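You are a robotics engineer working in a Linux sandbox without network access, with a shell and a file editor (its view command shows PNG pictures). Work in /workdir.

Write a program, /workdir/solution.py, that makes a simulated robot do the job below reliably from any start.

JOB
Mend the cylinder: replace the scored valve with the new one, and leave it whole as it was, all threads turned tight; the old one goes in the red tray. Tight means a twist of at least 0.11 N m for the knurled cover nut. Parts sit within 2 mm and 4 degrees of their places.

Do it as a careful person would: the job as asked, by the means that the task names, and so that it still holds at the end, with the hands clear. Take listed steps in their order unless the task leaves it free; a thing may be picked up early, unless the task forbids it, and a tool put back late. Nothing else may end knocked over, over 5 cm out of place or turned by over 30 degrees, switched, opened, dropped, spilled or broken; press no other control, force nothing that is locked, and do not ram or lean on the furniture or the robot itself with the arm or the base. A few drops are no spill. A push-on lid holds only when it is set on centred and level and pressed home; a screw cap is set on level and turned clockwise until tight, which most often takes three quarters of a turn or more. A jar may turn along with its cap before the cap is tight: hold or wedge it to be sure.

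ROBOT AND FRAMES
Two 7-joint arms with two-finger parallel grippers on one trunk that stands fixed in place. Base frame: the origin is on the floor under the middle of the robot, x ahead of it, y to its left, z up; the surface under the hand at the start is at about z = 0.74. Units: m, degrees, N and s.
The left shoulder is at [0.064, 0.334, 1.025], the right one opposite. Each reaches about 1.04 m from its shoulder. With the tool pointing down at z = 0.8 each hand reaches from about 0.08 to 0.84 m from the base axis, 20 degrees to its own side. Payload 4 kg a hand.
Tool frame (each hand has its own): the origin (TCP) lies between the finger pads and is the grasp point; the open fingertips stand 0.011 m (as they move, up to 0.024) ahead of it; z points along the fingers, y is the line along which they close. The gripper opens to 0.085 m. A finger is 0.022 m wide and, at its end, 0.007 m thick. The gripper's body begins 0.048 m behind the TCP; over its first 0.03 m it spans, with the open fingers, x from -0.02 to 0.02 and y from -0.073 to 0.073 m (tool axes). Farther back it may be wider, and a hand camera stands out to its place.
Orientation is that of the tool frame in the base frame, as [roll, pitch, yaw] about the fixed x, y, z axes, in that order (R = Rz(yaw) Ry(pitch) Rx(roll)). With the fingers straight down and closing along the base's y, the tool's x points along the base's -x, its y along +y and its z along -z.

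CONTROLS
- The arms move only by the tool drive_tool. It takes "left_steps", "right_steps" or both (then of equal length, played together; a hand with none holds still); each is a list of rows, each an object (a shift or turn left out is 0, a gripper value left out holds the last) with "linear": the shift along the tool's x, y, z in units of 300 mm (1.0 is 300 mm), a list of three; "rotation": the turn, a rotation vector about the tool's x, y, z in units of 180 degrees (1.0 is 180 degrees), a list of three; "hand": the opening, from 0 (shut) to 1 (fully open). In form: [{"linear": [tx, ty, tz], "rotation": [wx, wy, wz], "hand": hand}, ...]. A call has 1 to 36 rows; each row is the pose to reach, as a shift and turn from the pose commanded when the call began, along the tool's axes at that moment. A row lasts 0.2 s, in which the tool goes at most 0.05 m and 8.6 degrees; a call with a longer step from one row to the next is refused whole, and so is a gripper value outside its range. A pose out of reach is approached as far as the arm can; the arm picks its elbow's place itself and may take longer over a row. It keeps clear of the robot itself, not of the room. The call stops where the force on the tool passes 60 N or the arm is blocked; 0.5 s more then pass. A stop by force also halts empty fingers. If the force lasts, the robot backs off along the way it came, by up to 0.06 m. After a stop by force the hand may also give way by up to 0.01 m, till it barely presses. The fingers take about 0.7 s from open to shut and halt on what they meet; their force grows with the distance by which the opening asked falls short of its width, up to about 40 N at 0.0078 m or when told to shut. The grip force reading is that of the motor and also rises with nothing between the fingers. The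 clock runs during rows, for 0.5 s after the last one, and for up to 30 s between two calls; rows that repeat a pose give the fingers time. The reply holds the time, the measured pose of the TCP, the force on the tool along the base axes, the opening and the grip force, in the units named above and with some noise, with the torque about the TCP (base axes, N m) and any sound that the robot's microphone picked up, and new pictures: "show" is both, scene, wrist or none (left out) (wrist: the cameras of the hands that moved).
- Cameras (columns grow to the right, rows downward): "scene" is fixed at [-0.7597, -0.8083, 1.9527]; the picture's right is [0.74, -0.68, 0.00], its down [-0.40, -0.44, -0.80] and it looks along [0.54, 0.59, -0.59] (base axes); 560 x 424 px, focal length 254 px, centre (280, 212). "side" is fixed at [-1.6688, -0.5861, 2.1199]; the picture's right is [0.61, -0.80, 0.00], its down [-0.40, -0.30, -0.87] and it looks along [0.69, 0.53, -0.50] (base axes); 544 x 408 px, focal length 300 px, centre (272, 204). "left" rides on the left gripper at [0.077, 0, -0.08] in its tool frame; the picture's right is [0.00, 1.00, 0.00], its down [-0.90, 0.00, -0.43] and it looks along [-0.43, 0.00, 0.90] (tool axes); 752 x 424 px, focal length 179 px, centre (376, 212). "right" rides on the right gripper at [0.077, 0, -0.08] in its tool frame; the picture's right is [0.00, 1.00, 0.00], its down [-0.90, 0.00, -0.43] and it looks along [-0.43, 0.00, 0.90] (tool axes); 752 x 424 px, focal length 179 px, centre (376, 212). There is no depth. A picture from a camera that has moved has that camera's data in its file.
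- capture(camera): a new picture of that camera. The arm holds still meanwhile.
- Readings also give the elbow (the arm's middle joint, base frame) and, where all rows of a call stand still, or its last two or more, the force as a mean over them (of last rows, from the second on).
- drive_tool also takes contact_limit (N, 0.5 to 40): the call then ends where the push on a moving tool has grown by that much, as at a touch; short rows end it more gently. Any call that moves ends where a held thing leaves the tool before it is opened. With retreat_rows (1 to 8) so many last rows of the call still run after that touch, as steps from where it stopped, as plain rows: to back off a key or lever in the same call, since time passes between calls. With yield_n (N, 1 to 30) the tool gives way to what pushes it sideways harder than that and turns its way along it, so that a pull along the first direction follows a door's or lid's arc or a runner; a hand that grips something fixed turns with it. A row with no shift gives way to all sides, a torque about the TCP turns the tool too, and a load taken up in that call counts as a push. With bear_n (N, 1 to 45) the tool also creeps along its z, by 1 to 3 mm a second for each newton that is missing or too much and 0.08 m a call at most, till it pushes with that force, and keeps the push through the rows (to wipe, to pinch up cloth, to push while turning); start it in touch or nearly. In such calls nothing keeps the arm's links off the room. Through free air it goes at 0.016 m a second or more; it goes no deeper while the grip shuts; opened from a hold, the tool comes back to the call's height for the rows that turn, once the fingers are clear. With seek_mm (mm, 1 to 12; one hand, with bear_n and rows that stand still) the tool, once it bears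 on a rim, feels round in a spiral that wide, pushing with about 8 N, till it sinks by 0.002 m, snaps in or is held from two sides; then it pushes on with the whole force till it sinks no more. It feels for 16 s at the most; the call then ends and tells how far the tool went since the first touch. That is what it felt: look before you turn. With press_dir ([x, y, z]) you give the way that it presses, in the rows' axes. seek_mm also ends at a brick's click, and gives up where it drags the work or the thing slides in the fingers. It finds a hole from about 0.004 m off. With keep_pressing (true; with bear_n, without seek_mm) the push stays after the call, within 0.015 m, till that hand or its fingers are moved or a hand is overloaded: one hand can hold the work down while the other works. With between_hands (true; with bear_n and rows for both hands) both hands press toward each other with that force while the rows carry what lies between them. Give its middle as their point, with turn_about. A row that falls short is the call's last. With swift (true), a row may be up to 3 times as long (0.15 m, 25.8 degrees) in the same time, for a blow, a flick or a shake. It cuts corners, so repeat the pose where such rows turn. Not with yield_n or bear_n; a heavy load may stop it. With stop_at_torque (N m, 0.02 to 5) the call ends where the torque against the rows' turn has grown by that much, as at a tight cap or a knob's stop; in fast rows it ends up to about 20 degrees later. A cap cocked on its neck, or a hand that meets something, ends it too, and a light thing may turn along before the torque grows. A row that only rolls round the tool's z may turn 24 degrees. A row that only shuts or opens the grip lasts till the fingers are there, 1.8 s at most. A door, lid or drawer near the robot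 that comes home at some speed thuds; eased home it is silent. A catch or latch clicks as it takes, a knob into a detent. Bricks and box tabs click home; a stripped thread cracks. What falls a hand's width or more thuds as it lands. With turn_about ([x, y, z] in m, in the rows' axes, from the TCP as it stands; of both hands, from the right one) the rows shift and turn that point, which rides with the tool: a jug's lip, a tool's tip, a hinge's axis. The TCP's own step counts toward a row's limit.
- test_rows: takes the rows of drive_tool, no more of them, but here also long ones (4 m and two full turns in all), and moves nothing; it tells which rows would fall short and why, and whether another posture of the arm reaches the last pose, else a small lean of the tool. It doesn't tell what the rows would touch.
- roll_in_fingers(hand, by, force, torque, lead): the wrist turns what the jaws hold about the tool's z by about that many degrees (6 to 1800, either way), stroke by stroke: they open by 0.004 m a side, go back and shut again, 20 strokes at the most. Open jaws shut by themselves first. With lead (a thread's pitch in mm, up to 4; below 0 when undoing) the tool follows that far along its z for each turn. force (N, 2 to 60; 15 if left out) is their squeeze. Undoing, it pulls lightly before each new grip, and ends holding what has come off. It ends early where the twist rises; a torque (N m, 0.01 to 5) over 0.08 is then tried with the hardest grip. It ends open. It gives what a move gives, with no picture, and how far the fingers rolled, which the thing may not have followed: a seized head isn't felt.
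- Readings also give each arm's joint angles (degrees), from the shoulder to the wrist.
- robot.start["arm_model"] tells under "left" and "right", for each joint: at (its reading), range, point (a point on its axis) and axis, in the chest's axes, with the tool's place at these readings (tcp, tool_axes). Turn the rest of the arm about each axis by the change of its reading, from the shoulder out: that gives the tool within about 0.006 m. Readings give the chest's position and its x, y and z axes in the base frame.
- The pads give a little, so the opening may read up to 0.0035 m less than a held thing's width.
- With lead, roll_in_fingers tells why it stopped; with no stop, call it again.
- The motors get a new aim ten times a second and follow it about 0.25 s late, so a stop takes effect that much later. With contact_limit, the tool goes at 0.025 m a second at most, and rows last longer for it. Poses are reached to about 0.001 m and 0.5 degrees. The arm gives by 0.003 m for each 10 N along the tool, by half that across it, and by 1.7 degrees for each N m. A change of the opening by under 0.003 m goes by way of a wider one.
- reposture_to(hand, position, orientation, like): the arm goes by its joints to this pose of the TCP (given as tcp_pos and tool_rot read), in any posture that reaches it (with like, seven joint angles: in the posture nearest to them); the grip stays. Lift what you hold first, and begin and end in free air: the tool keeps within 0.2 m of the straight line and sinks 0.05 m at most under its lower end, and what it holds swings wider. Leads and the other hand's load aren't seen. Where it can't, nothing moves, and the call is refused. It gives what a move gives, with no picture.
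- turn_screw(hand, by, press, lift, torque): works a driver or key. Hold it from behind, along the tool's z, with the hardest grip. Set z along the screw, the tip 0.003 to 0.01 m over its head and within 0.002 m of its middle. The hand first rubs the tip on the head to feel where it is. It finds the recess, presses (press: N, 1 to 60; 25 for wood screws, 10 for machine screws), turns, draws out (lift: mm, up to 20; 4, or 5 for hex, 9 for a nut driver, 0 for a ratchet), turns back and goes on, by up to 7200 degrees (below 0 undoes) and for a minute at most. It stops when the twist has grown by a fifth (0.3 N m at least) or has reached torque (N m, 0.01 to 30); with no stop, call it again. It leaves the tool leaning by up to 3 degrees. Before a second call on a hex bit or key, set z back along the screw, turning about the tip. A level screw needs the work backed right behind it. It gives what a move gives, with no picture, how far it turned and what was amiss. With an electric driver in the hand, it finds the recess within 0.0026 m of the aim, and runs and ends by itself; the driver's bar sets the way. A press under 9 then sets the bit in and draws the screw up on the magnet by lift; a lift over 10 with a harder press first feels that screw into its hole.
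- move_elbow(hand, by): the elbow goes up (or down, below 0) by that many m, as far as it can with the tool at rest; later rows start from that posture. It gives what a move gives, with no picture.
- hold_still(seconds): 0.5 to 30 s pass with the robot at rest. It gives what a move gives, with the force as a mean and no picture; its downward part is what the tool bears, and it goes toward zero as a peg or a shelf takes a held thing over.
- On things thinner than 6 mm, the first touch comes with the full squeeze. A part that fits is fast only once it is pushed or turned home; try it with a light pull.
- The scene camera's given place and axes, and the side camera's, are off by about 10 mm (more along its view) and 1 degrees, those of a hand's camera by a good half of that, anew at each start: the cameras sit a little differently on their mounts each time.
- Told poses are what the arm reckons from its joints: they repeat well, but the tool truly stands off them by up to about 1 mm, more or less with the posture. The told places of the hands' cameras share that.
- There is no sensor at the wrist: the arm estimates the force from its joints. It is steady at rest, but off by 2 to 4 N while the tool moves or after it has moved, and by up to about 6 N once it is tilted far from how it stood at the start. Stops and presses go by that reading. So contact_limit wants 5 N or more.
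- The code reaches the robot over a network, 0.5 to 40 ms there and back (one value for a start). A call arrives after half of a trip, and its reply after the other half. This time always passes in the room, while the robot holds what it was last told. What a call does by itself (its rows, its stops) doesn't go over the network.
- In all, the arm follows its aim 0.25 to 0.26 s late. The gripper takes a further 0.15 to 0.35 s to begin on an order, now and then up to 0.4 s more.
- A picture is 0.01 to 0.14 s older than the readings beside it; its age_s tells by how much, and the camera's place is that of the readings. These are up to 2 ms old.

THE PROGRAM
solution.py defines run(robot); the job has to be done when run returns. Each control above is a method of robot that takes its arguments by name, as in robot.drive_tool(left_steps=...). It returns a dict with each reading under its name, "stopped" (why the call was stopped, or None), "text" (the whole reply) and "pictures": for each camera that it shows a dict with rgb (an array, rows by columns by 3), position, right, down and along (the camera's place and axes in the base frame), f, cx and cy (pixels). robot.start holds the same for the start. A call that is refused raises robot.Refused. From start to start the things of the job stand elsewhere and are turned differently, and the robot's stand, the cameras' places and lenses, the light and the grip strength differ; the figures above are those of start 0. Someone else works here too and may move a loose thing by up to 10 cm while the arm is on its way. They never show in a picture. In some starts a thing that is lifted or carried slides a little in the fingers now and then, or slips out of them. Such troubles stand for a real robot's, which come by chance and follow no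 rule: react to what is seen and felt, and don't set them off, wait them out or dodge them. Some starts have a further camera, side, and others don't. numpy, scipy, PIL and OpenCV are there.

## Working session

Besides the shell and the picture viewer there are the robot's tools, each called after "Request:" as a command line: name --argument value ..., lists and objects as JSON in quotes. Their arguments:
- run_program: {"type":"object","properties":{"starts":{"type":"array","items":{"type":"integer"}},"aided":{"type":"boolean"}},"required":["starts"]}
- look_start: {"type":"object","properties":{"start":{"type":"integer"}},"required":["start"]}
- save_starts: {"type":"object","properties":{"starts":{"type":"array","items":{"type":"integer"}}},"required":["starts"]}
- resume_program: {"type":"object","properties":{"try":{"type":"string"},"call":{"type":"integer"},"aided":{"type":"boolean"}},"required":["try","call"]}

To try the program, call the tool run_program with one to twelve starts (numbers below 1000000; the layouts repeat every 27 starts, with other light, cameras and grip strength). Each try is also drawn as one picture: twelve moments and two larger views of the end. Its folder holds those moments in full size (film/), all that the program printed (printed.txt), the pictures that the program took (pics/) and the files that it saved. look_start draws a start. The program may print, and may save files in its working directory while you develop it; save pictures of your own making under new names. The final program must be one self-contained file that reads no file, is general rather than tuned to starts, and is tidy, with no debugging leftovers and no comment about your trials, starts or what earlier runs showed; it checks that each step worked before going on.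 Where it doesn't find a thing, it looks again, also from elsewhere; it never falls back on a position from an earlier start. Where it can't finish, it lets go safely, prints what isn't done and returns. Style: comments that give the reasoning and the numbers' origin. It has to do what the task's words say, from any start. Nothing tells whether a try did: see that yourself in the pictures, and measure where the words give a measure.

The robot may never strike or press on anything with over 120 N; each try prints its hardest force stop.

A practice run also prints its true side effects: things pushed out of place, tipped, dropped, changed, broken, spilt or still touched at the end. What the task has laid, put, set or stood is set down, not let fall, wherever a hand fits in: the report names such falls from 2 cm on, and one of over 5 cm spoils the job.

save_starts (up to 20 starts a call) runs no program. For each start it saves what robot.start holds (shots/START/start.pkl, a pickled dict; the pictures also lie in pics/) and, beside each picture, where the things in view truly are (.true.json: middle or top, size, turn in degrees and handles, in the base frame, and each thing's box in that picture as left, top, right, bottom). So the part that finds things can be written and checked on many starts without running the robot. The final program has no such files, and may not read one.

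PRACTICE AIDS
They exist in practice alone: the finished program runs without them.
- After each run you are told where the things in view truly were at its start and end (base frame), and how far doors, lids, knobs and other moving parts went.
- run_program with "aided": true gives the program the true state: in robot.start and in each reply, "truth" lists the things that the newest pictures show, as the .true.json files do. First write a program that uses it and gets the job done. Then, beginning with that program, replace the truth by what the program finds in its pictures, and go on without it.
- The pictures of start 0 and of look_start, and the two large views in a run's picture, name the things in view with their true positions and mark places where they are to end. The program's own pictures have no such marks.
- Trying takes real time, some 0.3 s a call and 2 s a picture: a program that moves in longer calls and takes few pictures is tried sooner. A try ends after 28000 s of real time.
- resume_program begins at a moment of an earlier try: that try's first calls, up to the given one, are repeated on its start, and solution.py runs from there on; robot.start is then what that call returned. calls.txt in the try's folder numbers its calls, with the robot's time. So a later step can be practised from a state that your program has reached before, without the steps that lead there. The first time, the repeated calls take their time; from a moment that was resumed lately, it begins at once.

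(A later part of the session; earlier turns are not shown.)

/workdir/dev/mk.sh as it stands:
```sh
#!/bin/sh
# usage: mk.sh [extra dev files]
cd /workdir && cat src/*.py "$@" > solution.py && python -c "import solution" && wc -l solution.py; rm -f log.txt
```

```bash
cd /workdir && cat src/4_arm.py src/5_table.py
```

```text
# ---------------------------------------------------------------- the arm

DOWN = pose(axes=np.diag([-1.0, 1.0, -1.0]))    # fingers down, the camera on the robot's side
SHOULDER = np.array([64.0, -334.0, 1025.0])
TIP = 23.8          # nearly shut fingertips stand this far ahead of the tool's origin
SKIM = 1.5          # the least gap under the fingertips, for poses that are true to 1 mm
SWING = 38.0        # leaning by more, with the fingertips on the table, the camera comes within 18 mm of it
TOUCH = 8.0         # N: twice the error of the force reading on a moving tool
# The hand's bulk in the tool's frame: body, knuckles, wrist and camera.
HAND = np.vstack([grid((-20, 20), around(66, 22), (-48, -78)), grid((-20, 20), around(44, 22), (-18,)),
                  grid(around(45, 22.5), around(40, 20), (-80, -120, -160, -220)),
                  grid((60, 80, 100), around(24, 24), (-68, -110))])[:, :3]


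def fingers(opening):
    """Points on the fingers, in the tool's frame: 22 mm wide, and thickening from 7 mm at their ends."""
    section = ((0, 0), (7, 0), (0, 9), (8, 9), (0, 18), (13, 18), (0, 30), (18, 30))
    return np.array([(x, side * (opening / 2 + thick), TIP - back)
                     for x in around(11, 5.5) for side in (1, -1) for thick, back in section])


def hand_at(place, heading):
    """The tool pointing down at a place; at a heading of 180 the camera is on the far side."""
    return pose(place, heading) @ DOWN


def leaning(tips, lean):
    """The tool with its fingertips at a pose, but leaned (camera up) and raised so that no corner dips."""
    return tips @ shift(z=-11 * abs(np.sin(np.radians(lean)))) @ turn(y=lean) @ shift(z=-TIP)


def heading_of(tool):
    return np.degrees(np.arctan2(-tool[0, 1], tool[1, 1]))


def wrist_angle(tool):
    """About what the last joint reads at this pose of the tool, with the elbow up."""
    x, y, _ = tool[:3, 3] - SHOULDER
    return wrap(heading_of(tool) - 180 - np.degrees(np.arctan2(y, x)))


class Arm:
    """One arm, its gripper and its camera."""

    def __init__(self, robot, side):
        self.robot, self.side = robot, side
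        self.load = None    # the width of what the fingers hold
        self.note(robot.start)
        camera = np.array(robot.start["pictures"][side]["position"]) * 1000
        self.lens = Lens(placed(np.linalg.inv(self.tool), camera))

    def note(self, reply, aim=None):
        def read(name):
            return np.array(reply[f"{self.side}_{name}"], float)

        axes = Rotation.from_euler("xyz", read("tool_rot"), degrees=True).as_matrix()
        self.tool = pose(read("tcp_pos") * 1000, axes=axes)
        self.opening = read("gripper_width") * 1000
        self.joints, self.elbow = read("joint angles"), read("elbow") * 1000
        self.stopped = reply.get("stopped") or ""
        # Rows count from the commanded pose, which isn't told. The tool hunts round it by half a mm,
        # so while moves end where they should it is carried on, and only drawn toward the readings.
        if aim is None or self.stopped or np.linalg.norm(relative(aim, self.tool)[:3, 3]) > 2:
            self.aim = self.tool
        else:
            off = relative(aim, self.tool)
            self.aim = aim @ nudge(0.3 * np.r_[off[:3, 3], rotation_of(off)])
        # Fingers that are told to shut go on closing once they are empty.
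        if self.load and (self.opening < 6 or "left the tool" in self.stopped):
            self.load = None
            raise Slipped

    def drive(self, aims, opening=None, **options):
        changes = [relative(self.aim, aim) for aim in aims]
        rows = [dict(linear=(change[:3, 3] / 300).tolist(), rotation=(rotation_of(change) / 180).tolist())
                for change in changes]
        if opening is not None and abs(opening - self.opening) > 1:
            rows[0]["hand"] = min(opening / 85, 1)
        self.note(self.robot.drive_tool(**{f"{self.side}_steps": rows}, **options), aims[-1])

    def move(self, goal, step, opening=None, **options):
        """Go straight to a pose by `step` mm a row, turning the way that the wrist has room for.
        Returns how far from it the fingertips stayed."""
        # 21 rows of 8.4 degrees keep a call's turn under a half, where a rotation vector flips. A leaning
        # hand draws the elbow out toward whatever stands beside the robot, so it goes in short stages.
        leans = min(tilt_of(self.aim), tilt_of(goal)) < 170
        stage = 3 if leans else 21
        for _ in range(84 // stage):
            if leans:
                self.raise_elbow()
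            start = self.aim
            spin = wrap(self.joints[6] + heading_of(goal) - heading_of(start)) - self.joints[6]
            lean = rotation_of(relative(start, turn(z=-spin) @ goal))
            way = goal[:3, 3] - start[:3, 3]
            count = int(max(np.linalg.norm(way) / step, (abs(spin) + np.linalg.norm(lean)) / 8.4)) + 1
            aims = [pose(start[:3, 3] + way * share, spin * share) @ pose(axes=start[:3, :3]) @ turn(*lean * share)
                    for share in np.arange(1, min(count, stage) + 1) / count]
            # The last pose is repeated, so that the reading is that of an arm at rest.
            self.drive(aims + aims[-1:] * 2, opening, **options)
            if count <= stage or self.stopped:
                break
        return np.linalg.norm(placed(self.tool, (0, 0, TIP)) - placed(goal, (0, 0, TIP)))

    def reach(self, goal, opening=None, step=30.0):
        """Move through free air; a miss of over 0.6 mm is worth a second go."""
        miss = self.move(goal, step, opening)
        if miss > 0.6 and not self.stopped:
            miss = self.feel(goal, 5)
        if miss > 5 or np.linalg.norm(rotation_of(relative(self.tool, goal))) > 4:
            raise Blocked(goal)

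    def feel(self, goal, step=2.0, limit=TOUCH):
        """Go gently to a pose, or till a touch; returns how far from it the fingertips stayed."""
        return self.move(goal, step, contact_limit=limit)

    def seek(self):
        """Bear down and feel round till the held part sinks into its place."""
        self.drive([self.aim] * 8, bear_n=10, seek_mm=3)
        self.aim = self.tool

    def grip(self, opening):
        self.load = None
        self.drive([self.aim], opening)

    def screw(self, by, **options):
        """Turn a nut along its thread, clockwise above 0; returns how far the fingers rolled."""
        self.load = None
        reply = self.robot.roll_in_fingers(hand=self.side, by=by, lead=PITCH if by > 0 else -PITCH, **options)
        self.note(reply)
        return abs(reply.get("fingers rolled", 0))

    def raise_elbow(self):
        """Bring the elbow back up if it has swung out: the camera was corrected with it up, and there it is safe."""
        if abs(self.joints[2]) > 35 or self.elbow[1] < SHOULDER[1] - 240:
            self.note(self.robot.move_elbow(hand=self.side, by=0.3))

    def view_from(self, reply):
        return View(reply["pictures"][self.side], self.tool, self.opening, self.lens)

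    def look(self):
        return self.view_from(self.robot.capture(camera=self.side))


# ---------------------------------------------------------------- the table and what lies on it

def colour_against(view, wood):
    """Hue, saturation and brightness measured against the wood's, which cancels light and colour cast."""
    hue, saturation, brightness = view.hsv.transpose(2, 0, 1)
    return wrap(hue - wood[0]), saturation / wood[1], brightness / wood[2]


def brassy(hue, saturation, brightness):
    # Brass is some 10 degrees yellower than the wood round it, sunlit or not, and pale only where it glares.
    background = cv2.medianBlur(np.clip(4 * hue, 0, 60).astype(np.uint8), 61) / 4
    return (hue > background + 4) & (hue < 35) & (brightness > 0.4) & ((saturation > 0.7) | (brightness > 1.2))


def red(hue, saturation, brightness):
    return (np.abs(hue + 36) < 16) & (saturation > 0.6) & (brightness > 0.3)


def dark(hue, saturation, brightness):
    return brightness < 0.55


def tipped(angle):
    return [turn(x=angle), turn(x=-angle), turn(y=angle), turn(y=-angle)]


class Part:
    """A loose part, and where it was last seen or laid."""

    shape = colour = None
    seen = 0.0          # it counts as found from this score on: between its own and that of wood grain
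    yaws = (0,)         # turns to try when looking for it
    lies = ()           # other ways than upright in which it comes to rest
    on_side = 90.0      # its tilt when it lies on its side
    tips = 0.0          # it is gripped with the fingertips this far over its underside,
    spins = (0, 180)    # at these headings,
    play = 8.0          # and come at with the fingers this much wider than it is
    depth = 0.0         # how far it slides down into or on to the cylinder

    def __init__(self, name):
        self.name, self.frame = name, None
        self.home = None        # its place on the cylinder
        self.fitted = False     # whether it is there
        self.lost = False       # whether it has fallen or been knocked since it was seen
        self.misses = []        # poses of the tool that have failed to get hold of it

    @property
    def middle(self):
        return placed(self.frame, self.shape.middle)

    def found_at(self, frame):
        self.frame = frame

    def resting(self, place, lie):
        """Its pose when it lies that way on a place."""
        x, y, _ = placed(lie, self.shape.middle)
        return pose(place) @ shift(-x, -y, -self.shape.lowest(lie)) @ lie

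    def span(self, tool):
        """From where to where it reaches between the fingers of a tool at this pose."""
        _, y, z = placed(relative(tool, self.frame), self.shape.corners).T
        between = y[z <= max(TIP, z.min())]
        return between.min(), between.max()

    def grips(self):
        """Poses of the tool that would hold it, each with how awkward it is; only 0 will do for fitting it."""
        # In a corner the hand has to lean, or take it with the edges or very ends of the fingers.
        ways = [(0, 0, 0)] if self.fitted else itertools.product((0, -20, 20, -35, 35), around(8, 4), (0, 3))
        for lean, aside, higher in ways:
            awkward = abs(lean) + 3 * abs(aside) + 5 * higher
            if tilt_of(self.frame) < 45:
                for spin in self.spins:
                    tips = self.frame @ hand_at((0, 0, self.tips + higher), spin) @ shift(x=aside)
                    yield leaning(tips, lean), awkward + round(tilt_of(self.frame))
                continue
            # One that has fallen over is best not taken by its top and underside, which it is to be rolled on to.
            x, y, _ = self.frame[:3, 2 if tilt_of(self.frame) < 150 else 0]
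            place = (*self.middle[:2], self.shape.lowest(self.frame) + SKIM + higher)
            for spin, askew in itertools.product(range(0, 360, 90), (0, -20, 20)):
                tool = leaning(hand_at(place, np.degrees(np.arctan2(y, x)) + spin + askew) @ shift(x=aside), lean)
                by_ends = abs(tool[:3, 1] @ self.frame[:3, 2])
                yield tool @ shift(y=np.mean(self.span(tool))), awkward + 10 + abs(askew) + 60 * by_ends


class Nut(Part):
    shape, seen, colour = NUT, 0.36, staticmethod(brassy)
    lies = [turn(z=yaw) @ turn(y=90) for yaw in range(0, 180, 20)]
    tips, spins = 2.0, range(0, 360, 15)
    depth = NUT_TOP - COVER_TOP - THREAD


class Cover(Part):
    shape, seen = COVER, 0.26
    yaws, lies = range(-90, 90, 10), tipped(14)
    tips, spins, play = 7.5, (90, 270), 16.0    # by its boss
    depth = NUT_TOP - RIM

    def found_at(self, frame):
        # It looks the same from both ends. To go back the way it was, it is taken to have turned the least.
        self.frame = min((frame, frame @ turn(z=180)), key=lambda each: abs(yaw_of(relative(self.frame, each))))


class Valve(Part):
    shape, seen, colour = VALVE, 0.22, staticmethod(brassy)
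    on_side = 108.0     # its foot is wider than its block
    yaws, lies = range(0, 360, 15), tipped(25) + tipped(on_side) + [turn(x=180)]
    tips = 10.0         # by its block, over the foot
    depth = RIM - CHEST_FLOOR


class ScoredValve(Valve):
    seen, colour = 0.2, staticmethod(dark)


class Tray(Part):
    shape, seen, colour = TRAY, 0.35, staticmethod(red)
    yaws = range(-90, 90, 10)


class Table:
    """A plan of the table round the cylinder: where it is bare, and how high things stand on it."""

    CELL = 4.0

    def __init__(self, cylinder, views):
        self.cylinder, self.level = cylinder, cylinder[2, 3]
        across = around(420, self.CELL)
        self.cells = cylinder[:3, 3] + grid(across, across)[:, :3].reshape(len(across), -1, 3)
        self.bare = np.full(self.cells.shape[:2], 0.49)     # how sure; what is unseen isn't trusted
        colours = np.vstack([view.sample(view.hsv, self.cells)[view.sample(view.clear, self.cells) == 1]
                             for view in views])
        self.wood = np.median(colours[colours[:, 1] > 0.3], axis=0)

    def away(self, point):
        return np.linalg.norm((self.cells - point)[..., :2], axis=2)

    def under(self, corners, margin=0.0):
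        """The cells below some corners, or within a margin of them."""
        spots = ((corners - self.cells[0, 0])[:, 1::-1] / self.CELL).round().astype(np.int32)
        mask = cv2.fillConvexPoly(np.ones(self.bare.shape, np.uint8), cv2.convexHull(spots.copy()), 0)
        return cv2.distanceTransform(mask, cv2.DIST_L2, 5) * self.CELL <= margin

    def known(self, parts):
        """The corners of the cylinder's solids, and of each part."""
        return ([placed(self.cylinder, solid.corners) for solid in CYLINDER.solids]
                + [placed(part.frame, part.shape.corners) for part in parts])

    def learn(self, views, parts):
        """Note where some views show plain wood. Things get moved, so the newest and nearest view decides."""
        for view in views:
            hue, saturation, brightness = colour_against(view, self.wood)
            smooth = cv2.GaussianBlur(view.contrast, (0, 0), 1) < 0.05
            plain = smooth & (np.abs(hue) < 12) & (saturation > 0.4) & (brightness > 0.4)
            covered = cv2.dilate(sum(view.covered_by(corners) for corners in self.known(parts)), np.ones((7, 7)))
            shown = view.sample(view.clear * (covered == 0), self.cells) == 1
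            weight = np.where(self.away(view.tool[:3, 3]) < 70, 0.6, 0.4)
            self.bare += weight * shown * (view.sample(plain.astype(np.float32), self.cells) - self.bare)
        for corners in self.known(parts):
            if corners[:, 2].min() < self.level + 5:
                self.bare[self.under(corners, 14)] = 1

    def strangers(self):
        """The cells that aren't table: only the wood that joins up round the cylinder is."""
        patches, _ = ndimage.label(ndimage.median_filter(self.bare, 3) > 0.5)
        return patches != patches[len(patches) // 2, len(patches) // 2]

    def bodies(self, parts):
        return [(self.cylinder, FIXED)] + [(part.frame, part.shape.solids) for part in parts]

    def heights(self, parts):
        """How high over the table the cylinder and these parts stand in each cell."""
        corners = [placed(frame, solid.corners) for frame, solids in self.bodies(parts) for solid in solids]
        return np.max([self.under(each) * (each[:, 2].max() - self.level) for each in corners], axis=0)

    def gauge(self, parts, strangers=True):
        """A function that tells the least gap between some points and what stands on the table."""
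        bodies = [(np.linalg.inv(frame), solids) for frame, solids in self.bodies(parts)]
        unknown = self.strangers()
        outside, inside = (self.CELL * ndimage.distance_transform_edt(each) for each in (~unknown, unknown))

        def gap(points):
            least = min(solid.gaps(placed(inverse, points)).min() for inverse, solids in bodies for solid in solids)
            if not strangers:
                return least
            # A strange thing is taken for 55 mm high at its rim, and as steep as a leaflet on its stand,
            # which rises by 2 in 1. It may be a mere shadow, so it never counts as a sure collision.
            cell = tuple(np.clip((points - self.cells[0, 0])[:, :2] / self.CELL + 0.5, 0, len(unknown) - 1).astype(int).T)
            above = (points[:, 2] - self.level - 55 - 2.1 * inside[cell]) / 2.3
            return min(least, max(np.maximum(outside[cell], above).min(), 2))

        return gap

    def room(self, parts):
        """How far each cell is from the nearest thing."""
        return ndimage.distance_transform_edt((self.heights(parts) == 0) & ~self.strangers()) * self.CELL

    def free_place(self, parts, radius):
        """The bare place nearest to the cylinder with so much room round it, or failing that the roomiest."""
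        stretch, way = self.away(SHOULDER), self.away(self.cylinder[:3, 3])
        # Nearer to the shoulder than 320 mm the arm is folded too tightly to turn the hand freely;
        # 135 mm from the cylinder's middle the gripper's body passes its corners.
        handy = (stretch > 320) & (stretch < 620) & (way > 135)
        behind = np.maximum(self.cells[..., 0] - self.cylinder[0, 3], 0)
        cost = way + 3 * behind + 100 * np.maximum(radius - self.room(parts), 0)
        return self.cells[handy][cost[handy].argmin()]

    def patches_of(self, part, views, others, count=6):
        """The places whose colour is most like a part's, on whatever it may have come to lie."""
        ground = self.cells + self.heights(others)[..., None] * (0, 0, 1)
        tops = ground + 1.6 * part.shape.middle
        votes = sum(view.sample(part.colour(*colour_against(view, self.wood)) * view.clear, tops) for view in views)
        votes /= np.maximum(sum(view.sample(view.clear, tops) for view in views), 2)
        for other in others:
            if other.colour is part.colour:
                votes[self.under(placed(other.frame, other.shape.corners), 4)] = 0
        # A patch of the part's own size stands out against its surroundings.
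        size = 0.45 * part.shape.radius / self.CELL
        likeness = cv2.GaussianBlur(votes, (0, 0), size) - cv2.GaussianBlur(votes, (0, 0), 2 * size)
        likeness[np.abs(self.away(SHOULDER) - 490) > 280] = 0      # out of the hand's reach
        peaks = (likeness == ndimage.maximum_filter(likeness, int(4 * size) + 3)) & (likeness > 0.05)
        return ground[peaks][np.argsort(-likeness[peaks])[:count]]
```

```bash
cd /workdir && sed -n 1,290p src/6_job.py
```

```text
# ---------------------------------------------------------------- the job

CARRY = 165.0       # the tool's height over the table on its way: what it holds clears the studs by 19 mm
OVERVIEW = 300.0    # from here a picture takes in the whole workplace
HOVER = 24.0        # the last look is taken this far short of a touch
LOOKOUTS = (((-20, 120), (-140, 0), (-20, -120)), ((-160, 200), (40, 0), (-160, -200)))     # from the cylinder
TIGHT = 0.17        # N m: half as much again as the task asks, since the twist is only an estimate


def lifted(tool, level=TABLE + CARRY):
    return shift(z=max(level - tool[2, 3], 0)) @ tool


class Job:
    def __init__(self, robot):
        self.robot = robot
        self.arm, self.idle_arm = Arm(robot, "right"), Arm(robot, "left")
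        self.nuts = [Nut(f"nut {number + 1}") for number in range(len(STUDS))]
        self.cover, self.tray = Cover("the cover"), Tray("the red tray")
        self.old, self.new = ScoredValve("the scored valve"), Valve("the new valve")
        self.cylinder = self.table = None
        self.hold = None        # the held part's pose in the tool's frame
        self.awkward = False    # whether it is held only well enough to be laid somewhere better

    def others(self, part=None):
        parts = [*self.nuts, self.cover, self.tray, self.old, self.new]
        return [other for other in parts if other is not part and other.frame is not None and not other.lost]

    # ---- getting about

    def travel(self, goal, opening=None):
        """Go up, across with the hand upright, and down to a pose, feeling for anything in the way down."""
        arm = self.arm
        if apart(arm.aim, goal) > 5 or np.linalg.norm(rotation_of(relative(arm.aim, goal))) > 10:
            level = max(TABLE + CARRY, arm.aim[2, 3] - 2, goal[2, 3])
            if arm.aim[2, 3] < level - 5:
                arm.move(lifted(arm.aim, level), 30)
            for tool in (arm.aim, goal):
                if tilt_of(tool) < 170:
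                    arm.move(lifted(hand_at(tool[:3, 3], heading_of(tool)), level), 30)
            arm.reach(lifted(goal, level), opening)
            arm.raise_elbow()
        if goal[2, 3] < min(arm.aim[2, 3], TABLE + CARRY) - 5 and arm.move(goal, 5, opening, contact_limit=12) > 5:
            raise Blocked(goal)
        if np.abs(relative(arm.tool, goal)[:3, 3]).max() > 0.4 or opening is not None and abs(opening - arm.opening) > 1:
            arm.reach(goal, opening)

    def handiest(self, part, choices, opening, bulk=HAND):
        """Of some poses of the tool and their awkwardness, the one that leaves the hand room and suits the arm."""
        def effort(tool, awkward):
            wrist = wrist_angle(tool)
            # The wrist can't lean far along the arm, and out to the right it takes the elbow with it.
            outward = (tool[:2, 3] - SHOULDER[:2]) / apart(tool, pose(SHOULDER))
            missed = sum(np.allclose(tool[:3, :3], miss[:3, :3], atol=0.3) and apart(tool, miss) < 20
                         for miss in part.misses)
            return (abs(wrist - self.arm.joints[6]) / 2 + 10 * max(abs(wrist) - 130, 0) + 10 * awkward
                    + 300 * abs(tool[:2, 2] @ outward) + 200 * max(tool[1, 2], 0) + 800 * missed)

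        gap = self.table.gauge(self.others(part))
        best, least = None, np.inf
        for tool, awkward in sorted(choices, key=lambda choice: effort(*choice)):
            cost = effort(tool, awkward)
            if cost >= least:
                break
            if not part.fitted:
                # Points on the hand are 22 mm apart, so a corner can poke between them.
                for points, margin in ((bulk, 15), (fingers(opening(tool)), 3)):
                    cost += 3000 * max(1 - gap(placed(tool, points)) / margin, 0) ** 2
            if cost < least:
                best, least = (tool, awkward), cost
        return best

    # ---- finding things

    def look_from(self, tool, opening=None):
        """A view from a pose of the tool, or from as near to it as the hand gets."""
        with contextlib.suppress(Blocked):
            self.travel(tool, None if self.arm.load else opening)
        return self.arm.look()

    def overview(self, frame, spots=LOOKOUTS[0]):
        return [self.look_from(hand_at((*frame[:2, 3] + spot, TABLE + OVERVIEW), 180)) for spot in spots]

    def find_cylinder(self):
        """Look for it in the right hand's reach, from the start's pose and then from others."""
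        middle = pose((SHOULDER[0] + 450, SHOULDER[1] - 60, TABLE))
        for spot in (None, (-100, 0), (-50, -180), (-50, 180)):
            views = self.overview(middle, [spot]) if spot else [self.arm.view_from(self.robot.start)]
            frame, _ = search(CYLINDER, views, middle, 300, 6, range(0, 180, 15), free=UPRIGHT, keep=12)[0]
            frame[2, 3] = TABLE
            views = self.overview(frame)
            sightings = [(view, *mark) for view in views for mark in sight_marks(view, frame)]
            self.cylinder = calibrate(self.arm.lens, sightings, frame)
            if self.cylinder is not None:
                return views, sightings
        raise Trouble("the cylinder isn't to be found")

    def measure_cylinder(self, views, sightings):
        """Close views from three sides tell the camera's error from the cylinder's place, all but the height."""
        for x, y, heading in ((50, 20, 270), (0, 0, 270), (-50, -20, 90), (0, 0, 90), (0, 0, 180)):
            views.append(self.look_from(hand_at(self.cylinder[:3, 3] + (x, y, CARRY), heading)))
            sightings += [(views[-1], *mark) for mark in sight_marks(views[-1], self.cylinder)]
        frame = calibrate(self.arm.lens, sightings, self.cylinder)
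        if frame is None:
            raise Trouble("the views of the cylinder don't agree")
        # The height is felt on the cover, halfway between its boss and its end.
        touch = min((frame @ hand_at((32, 0, COVER_TOP + TIP), spin) for spin in (90, 270)),
                    key=lambda tool: abs(wrist_angle(tool)))
        self.travel(shift(z=HOVER) @ touch, opening=3)
        self.arm.feel(shift(z=-15) @ touch)
        if not self.arm.stopped:
            raise Trouble("the cover isn't felt where it was seen")
        frame = calibrate(self.arm.lens, sightings, shift(z=self.arm.tool[2, 3] - touch[2, 3]) @ frame)
        # Nuts and bolts look the same from both ends; the rods tell which is which.
        self.cylinder = max((frame, frame @ turn(z=180)), key=lambda each: score_of(CYLINDER, views, each))

    def survey(self):
        # The left hand starts over the workplace; it waits in front of its own shoulder.
        self.idle_arm.reach(pose((400, 250, TABLE + 360), axes=self.idle_arm.tool[:3, :3]))
        views, sightings = self.find_cylinder()
        self.measure_cylinder(views, sightings)
        for nut, stud in zip(self.nuts, STUDS):
            nut.home = self.cylinder @ shift(*stud, COVER_TOP)
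        self.cover.home = self.cylinder @ shift(z=RIM)
        self.old.home = self.new.home = self.cylinder @ shift(VALVE_SEAT, 0, CHEST_FLOOR)
        for part in (*self.nuts, self.cover, self.old):
            part.frame, part.fitted = part.home, True
        self.table = Table(self.cylinder, views)
        self.table.learn(views, self.others())
        for part in (self.tray, self.new):
            self.look_for(part, views)
            self.table.learn(views, self.others())

    def hidden(self, point, view):
        """Whether the cylinder stands between the camera and a point beside it."""
        point, eye = placed(np.linalg.inv(self.cylinder), [point, view.camera[:3, 3]])
        return point[2] < CHEST_FLOOR and slab(48, 40, 0, COVER_TOP).hides(point[None], eye)[0]

    def best_match(self, part, found):
        """The best of some poses and scores, leaving out those that put the part inside something or in mid air."""
        gap = self.table.gauge(self.others(part), strangers=False)
        for frame, score in sorted(found, key=lambda each: -each[1]):
            points = placed(frame, np.vstack([part.shape.corners, part.shape.core]))
            if -4 < min(gap(points), points[:, 2].min() - self.table.level) < 2 + part.shape.radius / 2:
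                return frame, score
        return None, 0.0

    def sight(self, part, view):
        """Whether the part shows near where it was last, and lying the same way; if so, its pose is noted."""
        frame, score = self.best_match(part, search(part.shape, [view], part.frame, 14, 2, part.yaws))
        if score > part.seen:
            part.frame = frame
        return score > part.seen

    def match(self, part, views, place, fallen, close):
        """The best pose and score for a part near a place; one that has fallen may lie any way."""
        views = [view for view in views if not self.hidden(place + part.shape.middle, view)]
        if len(views) < 2:
            return None, 0.0
        if not fallen:
            return self.best_match(part, search(part.shape, views, pose(place), 14, 2, part.yaws))
        found = [each for lie in (np.eye(4), *part.lies) for each in search(
            part.shape, views, part.resting(place, lie), 14, 2 if close else 3.5, part.yaws, (-4, 0, 4), UPRIGHT, 2)]
        if not close:
            return self.best_match(part, found)
        found.sort(key=lambda each: -each[1])
        frame, score = self.best_match(part, [fit(part.shape, views, frame, ANY_WAY, 2) for frame, _ in found[:5]])
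        if frame is not None and tilt_of(frame) < 20:
            # Unless the pictures are clearly against it, it stands level, and on the table.
            level = part.resting((*placed(frame, part.shape.middle)[:2], frame[2, 3]), turn(z=yaw_of(frame)))
            for guess, free in ((shift(z=self.table.level - level[2, 3]) @ level, LEVEL), (level, UPRIGHT)):
                plain, plain_score = fit(part.shape, views, guess, free)
                if plain_score > 0.9 * score:
                    return plain, score
        return frame, score

    def look_round(self, point):
        """Views of a point from three sides, each from as low as the hand has room."""
        gap = self.table.gauge(self.others())
        outward = np.append(point[:2] - self.cylinder[:2, 3], 0)
        point = point + outward * 25 / max(np.linalg.norm(outward), 50)
        views = []
        for heading in (90, 180, 270) if self.arm.joints[6] < 0 else (270, 180, 90):
            tool = hand_at(point + (0, 0, 70), heading)
            while gap(placed(tool, np.vstack([HAND, fingers(85), fingers(0)]))) < (50 if self.arm.load else 25):
                tool = shift(z=20) @ tool
            views.append(self.look_from(tool, opening=85))
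        return views

    def likely_places(self, part, views, fallen):
        """Where it is worth trying the part's shape: at patches of its colour, and on top of the cylinder."""
        if part.colour:
            places = list(self.table.patches_of(part, views, self.others(part)))
        else:
            places = [frame[:3, 3] for frame, _ in search(part.shape, views, self.cylinder, 280, 6, part.yaws, keep=4)]
        if fallen and apart(part.frame, self.cylinder) < 100:
            levels = {NUT: [COVER_TOP], COVER: [RIM + 3, NUT_TOP - 4], VALVE: [CHEST_FLOOR + 3, RIM - 7]}[part.shape]
            places += list(placed(self.cylinder, grid((-30, 0, 30), (-26, 0, 26), levels)[:, :3]))
        return places

    def look_for(self, part, views=None, fallen=False):
        """Search some views for a part, then the whole table from two sets of places, and check from close by."""
        checked, best = [], (None, 0.7 * part.seen)
        for spots in ((None,) if views else ()) + LOOKOUTS:
            views = self.overview(self.cylinder, spots) if spots else views
            found = [self.match(part, views[:3], place, fallen, close=False)
                     for place in self.likely_places(part, views, fallen)]
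            for guess, score in sorted(found, key=lambda each: -each[1])[:4]:
                if score < part.seen / 2 or any(apart(guess, other) < 8 for other in checked):
                    continue
                checked.append(guess)
                middle = placed(guess, part.shape.middle)
                place = np.append(middle[:2], part.shape.lowest(guess))
                best = max(best, self.match(part, self.look_round(middle), place, fallen, close=True),
                           key=lambda each: each[1])
                if best[1] > part.seen:
                    part.found_at(best[0])
                    return
        # A fallen part may be half hidden. A fair likeness is worth a try: the fingers will tell.
        if best[0] is None or not fallen:
            raise Trouble(f"{part.name} isn't to be found")
        part.found_at(best[0])

    def find(self, part):
        """Look at a loose part where it was last, and search for it if it has gone."""
        above = [(lifted(hand_at(part.middle, heading)), 0) for heading in range(60, 301, 30)]
        # From the cylinder's side the camera would have the chest in its way.
        above = [(tool, max(apart(tool, self.cylinder) - apart(tool @ shift(x=77), self.cylinder), 0) / 3)
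                 for tool, _ in above]
        if not self.sight(part, self.look_from(self.handiest(part, above, lambda tool: 85)[0], opening=60)):
            self.look_for(part)

    def height_error(self, part, frame):
        """How far a part is seen above a pose, its level place being known."""
        seen, _ = search(part.shape, [self.arm.look()], frame, 0, 1, heights=around(12, 0.5), free=("z",))[0]
        return seen[2, 3] - frame[2, 3]

    # ---- picking up and setting down

    def aim_at(self, part):
        """Hover short of the best grip on a part; returns that grip and the part's width in it."""
        grip, self.awkward = self.handiest(part, list(part.grips()), lambda tool: np.ptp(part.span(tool)) + part.play)
        width = np.ptp(part.span(grip))
        self.travel(grip @ shift(z=-HOVER), width + part.play)
        return grip, width

    def pick(self, part):
        """Grip a part and lift it clear."""
        arm = self.arm
        if not part.fitted:
            if self.stands(part):
                self.find(part)
            self.aim_at(part)
            if self.stands(part) and not self.sight(part, arm.look()):
                self.look_for(part)
        grip, width = self.aim_at(part)
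        if arm.feel(grip, 4) < 6:
            arm.grip(0)
        # Closing, the fingers centre the part between them. The pads give, so the opening reads up to 3.5 mm short.
        self.hold = shift(y=-np.mean(part.span(arm.tool))) @ relative(arm.tool, part.frame)
        if (8 if self.awkward else width - 3.5) < arm.opening < width + 5:
            if part.fitted and part in self.nuts:
                self.unscrew(part)
            arm.load, part.fitted = width, False
            if arm.feel(arm.aim @ shift(z=-HOVER), 4, limit=20) < 5:
                return
        part.misses.append(grip)
        part.lost = True
        arm.grip(width + part.play)
        arm.feel(grip @ shift(z=-HOVER), 5, limit=20)

    def stands(self, part):
        """Whether a part is upright on the table or in the tray, where one picture tells its place."""
        return tilt_of(part.frame) < 1 and part.frame[2, 3] < self.table.level + TRAY_FLOOR + 2

    def tool_for(self, frame):
        """Where the tool is when the held part is at this pose."""
        return frame @ np.linalg.inv(self.hold)

    def let_go(self, part):
        self.arm.grip(self.arm.opening + part.play)
        self.arm.move(self.arm.aim @ shift(z=-HOVER), 8)

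    def best_way_down(self, part, places):
        """The handiest pose of the tool that puts the held part on one of some places, upright if it can."""
        lie = np.eye(4) if tilt_of(self.hold) > 135 else DOWN @ self.hold
        choices = [(self.tool_for(part.resting(place, turn(z=yaw) @ lie)), 10 * (index > 0))
                   for index, place in enumerate(places) for yaw in range(0, 360, 15)]
        return self.handiest(part, choices, lambda tool: self.arm.load + part.play)[0]
```

```bash
cd /workdir && sed -n 290,540p src/6_job.py; cat dev/spy.py dev/drop.py dev/s_nut.py dev/s_flip.py; ls runs | tail -20
```

```text
    def touch_down(self, goal):
        self.travel(shift(z=HOVER) @ goal)
        self.arm.feel(shift(z=-10) @ goal)

    def set_down(self, part, goal):
        """Lower the held part till it bears, let go, and see whether it stands."""
        self.touch_down(goal)
        part.frame = goal @ self.hold
        self.let_go(part)
        part.lost = not (self.stands(part) and self.sight(part, self.arm.look()))
        return not part.lost

    def room_to_swing(self, part):
        """A pose of the fingertips on bare table about which the hand can lean both ways."""
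        sweep = np.vstack([placed(shift(z=TIP) @ leaning(np.eye(4), lean), HAND) for lean in (-SWING, 0, SWING)])
        places = [self.table.free_place(self.others(part), radius) for radius in (65, 90, 120)]
        tools = [hand_at(place + (0, 0, SKIM + TIP), heading) for place in places for heading in range(0, 360, 15)]
        choices = [(tool, 60 * abs(np.cos(np.radians(wrist_angle(tool))))) for tool in tools]
        return self.handiest(part, choices, lambda tool: 85, sweep)[0] @ shift(z=TIP)

    def roll_over(self, part):
        """Stand up a held part that is upside down or on its side: one swing of the hand for each face."""
        arm, width, tips = self.arm, self.arm.load, self.room_to_swing(part)
        tilt = np.degrees(np.arctan2(self.hold[0, 2], -self.hold[2, 2]))
        way, upright = np.copysign(1, tilt), turn(y=tilt) @ self.hold

        def lying(angle):
            return part.resting(tips[:3, 3] - (0, 0, SKIM), tips @ turn(y=-way * angle) @ upright)

        rests = [180, part.on_side] if abs(tilt) > (180 + part.on_side) / 2 else [part.on_side]
        angle, lean = rests[0], abs(tilt) - rests[0]
        for rest in rests:
            self.touch_down(self.tool_for(lying(angle)))
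            # The fingers stay close beside it while the hand swings back, so that a nut can't roll away.
            # Their ends reach 3 mm past its middle, so that the slanting pads have enough of it.
            arm.grip(arm.opening + part.play)
            for each in np.linspace(lean, -SWING, 9):
                arm.feel(leaning(tips @ shift(x=-3 * way), way * each), 5)
            arm.grip(0)
            arm.load, self.hold = width, relative(arm.tool, lying(rest))
            angle, lean = rest - 2 * SWING, SWING
        self.set_down(part, self.tool_for(lying(angle)))

    def park(self, part):
        """Lay the held part on bare table near the cylinder, with room round it for the open fingers."""
        radius = max(part.shape.radius, 22) + (45 if self.awkward else 18)
        for _ in range(3):
            place = self.table.free_place(self.others(part), radius)
            goal = self.best_way_down(part, [place])
            self.travel(lifted(goal))
            part.frame = self.arm.tool @ self.hold
            if not self.awkward:
                self.table.learn([self.arm.look()], self.others())
            if self.table.room(self.others(part))[self.table.away(place) < 1].min() > radius - 10:
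                break
        return self.set_down(part, goal)

    def in_tray(self, part):
        x, y, z = relative(self.tray.frame, pose(part.middle))[:3, 3]
        return abs(x) < 47 and abs(y) < 37 and z < 22

    def put_in_tray(self, part):
        self.find(self.tray)
        places = placed(self.tray.frame, grid((0, -22, 22), (0, -12, 12), (TRAY_FLOOR,))[:, :3])
        return self.set_down(part, self.best_way_down(part, places)) and self.in_tray(part)

    def review_hold(self, part):
        """See whether the held part has slid. Of the small ones, too little shows to tell more than the height."""
        frame = self.arm.tool @ self.hold
        if part is self.cover:
            frame, _ = search(COVER, [self.arm.look()], frame, 4, 1, around(9, 3), around(10, 2), UPRIGHT)[0]
        else:
            frame = shift(z=self.height_error(part, frame)) @ frame
        self.hold = relative(self.arm.tool, frame)

    def lower_on(self, part, seat):
        """Lower the held part on to its seat on the cylinder; True if it has gone all the way."""
        def is_down():
            return (self.arm.tool @ self.hold)[2, 3] - seat[2, 3] < 2.5

        def goal(above):
            tool = self.tool_for(seat)
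            level = hand_at((0, 0, 0), heading_of(tool))
            return pose(seat[:3, 3] + (0, 0, above) - (level @ self.hold)[:3, 3]) @ level

        for _ in range(2):
            self.travel(goal(part.depth + 14))
            self.review_hold(part)
            self.arm.reach(goal(part.depth + 7))
            self.arm.feel(goal(-4))
            if not is_down():
                self.review_hold(part)
            if not is_down():
                self.arm.seek()
            if is_down():
                return True
        return False

    def check_seat(self, part):
        """Let go of a part on the cylinder, and see whether it sits as low as it should."""
        part.frame, part.fitted = part.home, True
        self.let_go(part)
        if abs(self.height_error(part, part.home)) > 2.5:
            self.recover(part)
        return part.fitted and part.frame[2, 3] - part.home[2, 3] < 2

    def seat(self, part):
        if self.lower_on(part, part.home):
            return self.check_seat(part)
        self.park(part)
        return False

    def deliver(self, part, put):
        """Pick a part up and put it somewhere, anew if it is dropped or doesn't end up there."""
        part.misses = []
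        for _ in range(30):
            try:
                if part.lost:
                    self.recover(part)
                elif not self.arm.load:
                    self.pick(part)
                elif tilt_of(self.hold) < 135 and abs(self.hold[1, 2]) < 0.6:
                    self.roll_over(part)
                elif self.awkward:
                    self.park(part)
                elif put(part):
                    return
            except Slipped:
                print(f"{part.name} has slipped from the fingers.".capitalize())
                part.frame, part.lost = self.arm.tool @ self.hold, True
            except Blocked as blocked:
                part.misses.append(blocked.goal)
        raise Trouble(f"{part.name} can't be brought to its place")

    def recover(self, part):
        """Find out what has become of a part that isn't where it was thought to be."""
        self.arm.move(lifted(self.arm.aim), 15)
        self.look_for(part, self.look_round(np.append(part.middle[:2], TABLE + RIM)), fallen=True)
        part.lost = False
        part.fitted = (apart(part.frame, part.home) < 2.5 and tilt_of(part.frame) < 4
                       and part.frame[2, 3] < part.home[2, 3] + THREAD + 3
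                       and (part in self.nuts or abs(np.sin(np.radians(yaw_of(relative(part.home, part.frame))))) < 0.1))

    # ---- the nuts

    def unscrew(self, nut):
        """Roll a nut off its stud. A call lasts a minute, which is about two of the thread's six turns."""
        to_go = (nut.home[2, 3] + THREAD - nut.frame[2, 3]) / PITCH * 360
        for _ in range(10):
            if to_go < -180 or to_go < 360 and (self.arm.stopped or self.arm.opening < 20):
                # At the very mouth of the thread a nut can jam; half a turn inward frees it.
                self.arm.reach(self.nut_grip(nut, THREAD - 2), opening=24)
                to_go = self.arm.screw(180, torque=TIGHT)
            to_go -= self.arm.screw(-1800, force=40)
            if "come off" in self.arm.stopped:
                return
            if "nothing" in self.arm.stopped or "left the tool" in self.arm.stopped:
                raise Slipped
        raise Trouble(f"{nut.name} doesn't come off its stud")

    def nut_grip(self, nut, height):
        """The tool round a nut that is so far up its thread, too high to rub on the cover once it is down."""
        return hand_at(nut.home[:3, 3] + (0, 0, height + TIP + 4), heading_of(self.arm.aim))

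    def turn_tight(self, calls):
        """Turn a nut, by two turns a call, till it takes the torque. Returns how far that was, or None."""
        rolled = 0
        for _ in range(calls):
            rolled += self.arm.screw(720, torque=TIGHT)
            if "rose to the torque" in self.arm.stopped or "too hard" in self.arm.stopped:
                return rolled
        return None

    def screw_on(self, nut):
        """Set the held nut on its stud and run it down till it bears."""
        if not self.lower_on(nut, pose(nut.home[:3, 3] + (0, 0, THREAD), yaw_of(self.arm.aim @ self.hold))):
            self.park(nut)
            return False
        # One turn makes it fast on the thread; then the fingers can be centred on the stud.
        left = THREAD - PITCH * self.arm.screw(360, torque=TIGHT) / 360
        nut.frame, nut.fitted = shift(z=left) @ nut.home, True
        self.arm.reach(self.nut_grip(nut, left))
        rolled = self.turn_tight(4)
        if not self.check_seat(nut):
            return False
        if rolled is None:
            # Both ends of a nut look alike, but upside down it slides over the thread and never draws tight.
            nut.frame, nut.fitted = nut.resting(nut.home[:3, 3], turn(x=180)), False
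            return False
        # One that is tight a whole turn early has jammed, and has to come off again.
        return rolled / 360 > left / PITCH - 1

    def tighten(self, nut):
        """Try each nut twice more once all are down: drawing one down eases its neighbours."""
        grip = self.nut_grip(nut, 0)
        self.travel(shift(z=HOVER) @ grip, opening=30)
        self.arm.feel(grip, 4)
        # On a nut that is tight already, weak fingers can slip for some strokes before the torque is felt.
        if None in (self.turn_tight(4), self.turn_tight(4)) or not self.check_seat(nut):
            raise Trouble(f"{nut.name} doesn't come tight")

    # ---- all of it

    def check_tray(self):
        self.find(self.tray)
        self.find(self.old)
        if not self.in_tray(self.old):
            self.deliver(self.old, self.put_in_tray)

    def steps(self):
        return [("find the cylinder, the red tray and the new valve", self.survey),
                *((f"take off {nut.name}", self.deliver, nut, self.park) for nut in self.nuts),
                ("take off the cover", self.deliver, self.cover, self.park),
                ("put the scored valve in the red tray", self.deliver, self.old, self.put_in_tray),
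                ("fit the new valve", self.deliver, self.new, self.seat),
                ("put the cover back", self.deliver, self.cover, self.seat),
                *((f"screw on {nut.name}", self.deliver, nut, self.screw_on) for nut in self.nuts),
                *((f"tighten {nut.name}", self.tighten, nut) for nut in self.nuts),
                ("see that the scored valve is still in the red tray", self.check_tray)]

    def stand_clear(self):
        """Set down on bare table whatever is still held, and draw the open hand back."""
        arm = self.arm
        if arm.load:
            with contextlib.suppress(Slipped):
                with contextlib.suppress(Blocked):
                    self.travel(lifted(pose(self.table.free_place(self.others(), 80), axes=arm.aim[:3, :3])))
                arm.feel(shift(z=TABLE - arm.aim[2, 3]) @ arm.aim, 4)
        arm.grip(arm.opening + Part.play)
        arm.move(lifted(arm.aim, TABLE + OVERVIEW), 20)


def run(robot):
    job = Job(robot)
    steps = job.steps()
    try:
        while steps:
            _, action, *arguments = steps[0]
            action(*arguments)
            steps.pop(0)
        print("Done: the new valve is fitted, the four nuts are tight, and the scored valve is in the red tray.")
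    except (Trouble, robot.Refused) as trouble:
        print(f"Stopped: {trouble}. Not done: {'; '.join(step[0] for step in steps)}.")
    job.stand_clear()


# ================================================================ development only
import pickle, traceback, time, functools
LOG = open('log.txt', 'w')
def log(*a): print(*a, file=LOG, flush=True)
def fmt(a):
    if isinstance(a, np.ndarray) and a.shape == (4, 4): return f'<{a[0,3]:.1f} {a[1,3]:.1f} {a[2,3]:.1f} y{yaw_of(a):.1f} t{tilt_of(a):.1f}>'
    if isinstance(a, Part): return a.name
    if isinstance(a, (float, np.floating)): return f'{a:.2f}'
    if isinstance(a, View): return 'V'
    if isinstance(a, Shape): return [k for k, v in globals().items() if v is a][0]
    if isinstance(a, (list, tuple)): return '[' + ' '.join(fmt(b) for b in a[:3]) + (f' ..{len(a)}' if len(a) > 3 else '') + ']'
    if isinstance(a, np.ndarray): return str(a.round(1).tolist())[:120]
    if callable(a): return a.__name__
    return str(a)
class Spy:
    hook = None
    def inject(s, name, kw): return None
    def __init__(s, robot): s.robot, s.start, s.Refused, s.n, s.last, s.truth = robot, robot.start, robot.Refused, 0, robot.start, {}
    def __getattr__(s, name):
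        def call(**kw):
            s.n += 1
            r = s.inject(name, kw) or getattr(s.robot, name)(**kw)
            if name != 'capture': s.last = r
            g = lambda k: s.last['right_' + k]
            p = np.array(g('tcp_pos')) * 1000
            near = sorted((t for t in r.get('truth') or [] if 'centre' in t and any(k in t['name'] for k in ('cover', 'valve')) and 'goal' not in t['name']), key=lambda t: np.linalg.norm(np.array(t['centre']) * 1000 - p + [0, 0, 20]))
            tr = ' T ' + ' '.join(f"{t['name'].split()[0]} {(np.array(t['centre'])*1000).round(1).tolist()} {t.get('yaw')} {t.get('tilt')}" for t in near[:1]) if near else ''
            if name == 'capture':
                pic = dict(r['pictures']['right']); pic['rgb'] = cv2.imencode('.png', pic['rgb'])[1]
                pickle.dump(dict(pic=pic, tool=JOB.arm.tool, w=JOB.arm.opening, truth=r.get('truth'), lens=(JOB.arm.lens.error, JOB.arm.lens.zoom, JOB.arm.lens.mount), cyl=JOB.cylinder, hold=JOB.hold, parts={q.name: (q.frame, q.fitted) for q in [*JOB.nuts, JOB.cover, JOB.tray, JOB.old, JOB.new]}, stack=list(STACK)), open(f'{s.n:04d}.pkl', 'wb'))
                log(' ' * len(STACK), f'#{s.n} capture', tr)
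            else:
                k = {a: (len(b) if a.endswith('steps') else b) for a, b in kw.items() if a != 'hand'}
                log(' ' * len(STACK), f'#{s.n}', name[:5], *[f'{a[:6]}={b}' for a, b in k.items()], 't', r['t'], p.round(1).tolist(), g('tool_rot'), 'F', g('contact_force'), 'Mz', g('moment')[2], 'w', round(g('gripper_width') * 1000, 1), g('gripper_force'), 'j', g('joint angles')[2], g('joint angles')[6], 'E', *(np.array(g('elbow'))[:2]*1000).astype(int), r.get('fingers rolled', ''), r.get('sound') or '', (r['stopped'] or '')[:110], tr)
            return r
        return call
STACK = []
def traced(f, quiet=False):
    @functools.wraps(f)
    def g(*a, **kw):
        head = f.__name__ + ' ' + ' '.join(fmt(b) for b in a if not isinstance(b, (Job, Table, Arm, Lens)))
        if not quiet: log(' ' * len(STACK), '>', head)
        STACK.append(head); t0 = time.process_time()
        try:
            if not quiet and Spy.hook: Spy.hook(f.__name__, a)
            r = f(*a, **kw)
        finally: STACK.pop()
        if r is not None and not any(h.startswith(('sight_marks', 'match')) for h in STACK): log(' ' * len(STACK), '<', head if quiet else f.__name__, '=', fmt(r), f'({time.process_time() - t0:.1f}s)')
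        return r
    return g
for _n, _f in list(vars(Job).items()):
    if callable(_f) and _n not in ('__init__', 'others', 'tool_for', 'steps', 'hidden', 'best_match', 'nut_grip', 'stands'): setattr(Job, _n, traced(_f, _n in ('handiest', 'in_tray', 'match')))
Table.patches_of = traced(Table.patches_of, True)
search, calibrate = traced(search, True), traced(calibrate, True)
_marks = sight_marks
def sight_marks(*a): return list(_marks(*a))
sight_marks = traced(sight_marks, True)
_init = Job.__init__
def _new(self, robot):
    global JOB
    JOB = self; _init(self, robot)
Job.__init__ = _new
def state(): return dict(lens=(JOB.arm.lens.error, JOB.arm.lens.zoom, JOB.arm.lens.mount), cyl=JOB.cylinder, bare=JOB.table.bare.astype(np.float16), wood=JOB.table.wood, parts={q.name: dict(vars(q)) for q in JOB.others()})
_deliver = Job.deliver
def deliver(self, *a):
    pickle.dump(state(), open(f'state{self.robot.n:04d}.st', 'wb')); return _deliver(self, *a)
Job.deliver = deliver
_run = run
def run(robot):
    try: _run(Spy(robot))
    except Exception: print(traceback.format_exc()[-700:]); log(traceback.format_exc())
    log('cpu', time.process_time())

# ---- injected slips
RNG = np.random.default_rng(); PLAN = dict(left=0, where='any', rows=0)
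def arm_slip(where):
    PLAN.update(left=1, where=where, rows=RNG.integers(1, 9 if where == 'cyl' else 25))
def inject(s, name, kw):
    rows = kw.get('right_steps')
    if not (PLAN['left'] and rows and JOB.arm.load and not JOB.awkward and 'bear_n' not in kw): return None
    for k, row in enumerate(rows[:-2]):
        p = placed(JOB.arm.aim, np.array(row['linear']) * 300)
        if PLAN['where'] == 'cyl' and np.linalg.norm(p[:2] - JOB.cylinder[:2, 3]) > 110: continue
        PLAN['rows'] -= 0.25 if 'contact_limit' in kw else 1
        if PLAN['rows'] <= 0:
            PLAN['left'] = 0
            rows = [dict(r) for r in rows[:k + 1] + rows[k:k + 1] * 3]; rows[max(k - 1, 0)]['hand'] = (JOB.arm.load + 8) / 85
            s.robot.drive_tool(right_steps=rows); s.n += 1
            log('INJECT', p.round())
            return s.robot.drive_tool(right_steps=[dict(hand=0)])
Spy.inject = inject
def dropping(job, part, put, where):
    arm_slip(where); t0 = job.robot.last['t']; job.deliver(part, put); PLAN['left'] = 0
    log('CYCLE', part.name, where, job.robot.last['t'] - t0)
def steps(job):
    nut = job.nuts[RNG.integers(4)]
    def on_stud(part):
        if not job.lower_on(nut, pose(nut.home[:3, 3] + (0, 0, THREAD), yaw_of(job.arm.aim @ job.hold))): job.park(nut); return False
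        job.arm.screw(400, torque=TIGHT); nut.frame, nut.fitted = shift(z=5.2) @ nut.home, True
        job.let_go(nut); log('ONSTUD False')
        return True
    def loop():
        for k in range(20):
            if job.robot.last['t'] > 900: break
            dropping(job, nut, job.park, 'cyl'); dropping(job, nut, on_stud, 'cyl')
            if k == 0: dropping(job, job.new, lambda p: job.travel(shift(z=8) @ lifted(hand_at(job.cylinder[:3, 3] + (-140, 0, 0), 120))) or job.park(p), 'any')
    return [('survey', job.survey), ('loop', loop)]
Job.steps = steps
def steps(job):
    nut = job.nuts[RNG.integers(4)]
    def spoil(part, spin=0):
        done = []
        def put(part):
            if done: return job.park(part)
            done.append(1)
            m = pose(part.shape.middle); job.hold = job.hold @ m @ np.linalg.inv(pose(axes=job.hold[:3, :3])) @ turn(y=spin) @ pose(axes=job.hold[:3, :3]) @ np.linalg.inv(m)
            log('INJECT flip', spin); return False
        job.deliver(part, put); log('CYCLE', part.name)
    def nut_test():
        spoil(nut, RNG.choice([179, -179])); job.deliver(nut, job.screw_on); log('ONSTUD False')
    def valve_test():
        for k in range(9):
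            if job.robot.last['t'] > 800: break
            job.new.spins = (90, 270) if RNG.random() < 0.5 else (0, 180)
            spoil(job.new, RNG.choice([179, -179, 108, -108]) if k else 179)
    return [('survey', job.survey), ('loop', nut_test if RNG.random() < 0.45 else valve_test)]
Job.steps = steps
015_start21
015_start3
015_start6
015_start9
016_start0
016_start1
016_start10
016_start11
016_start15
016_start21
016_start3
016_start4
016_start6
016_start7
016_start8
016_start9
017_start1
017_start11
017_start3
017_start8
```

```bash
cd /workdir && cp -r src old/src_v4 && dev/mk.sh && python -c "import solution" && python -m pyflakes solution.py; awk 'length>120{print FILENAME": "FNR": "length}' src/*.py; wc solution.py
```

```text
1288 solution.py
src/5_table.py: 187: 122
src/6_job.py: 45: 121
src/6_job.py: 432: 121
 1288  8045 64526 solution.py
python3.13: No module named pyflakes
```

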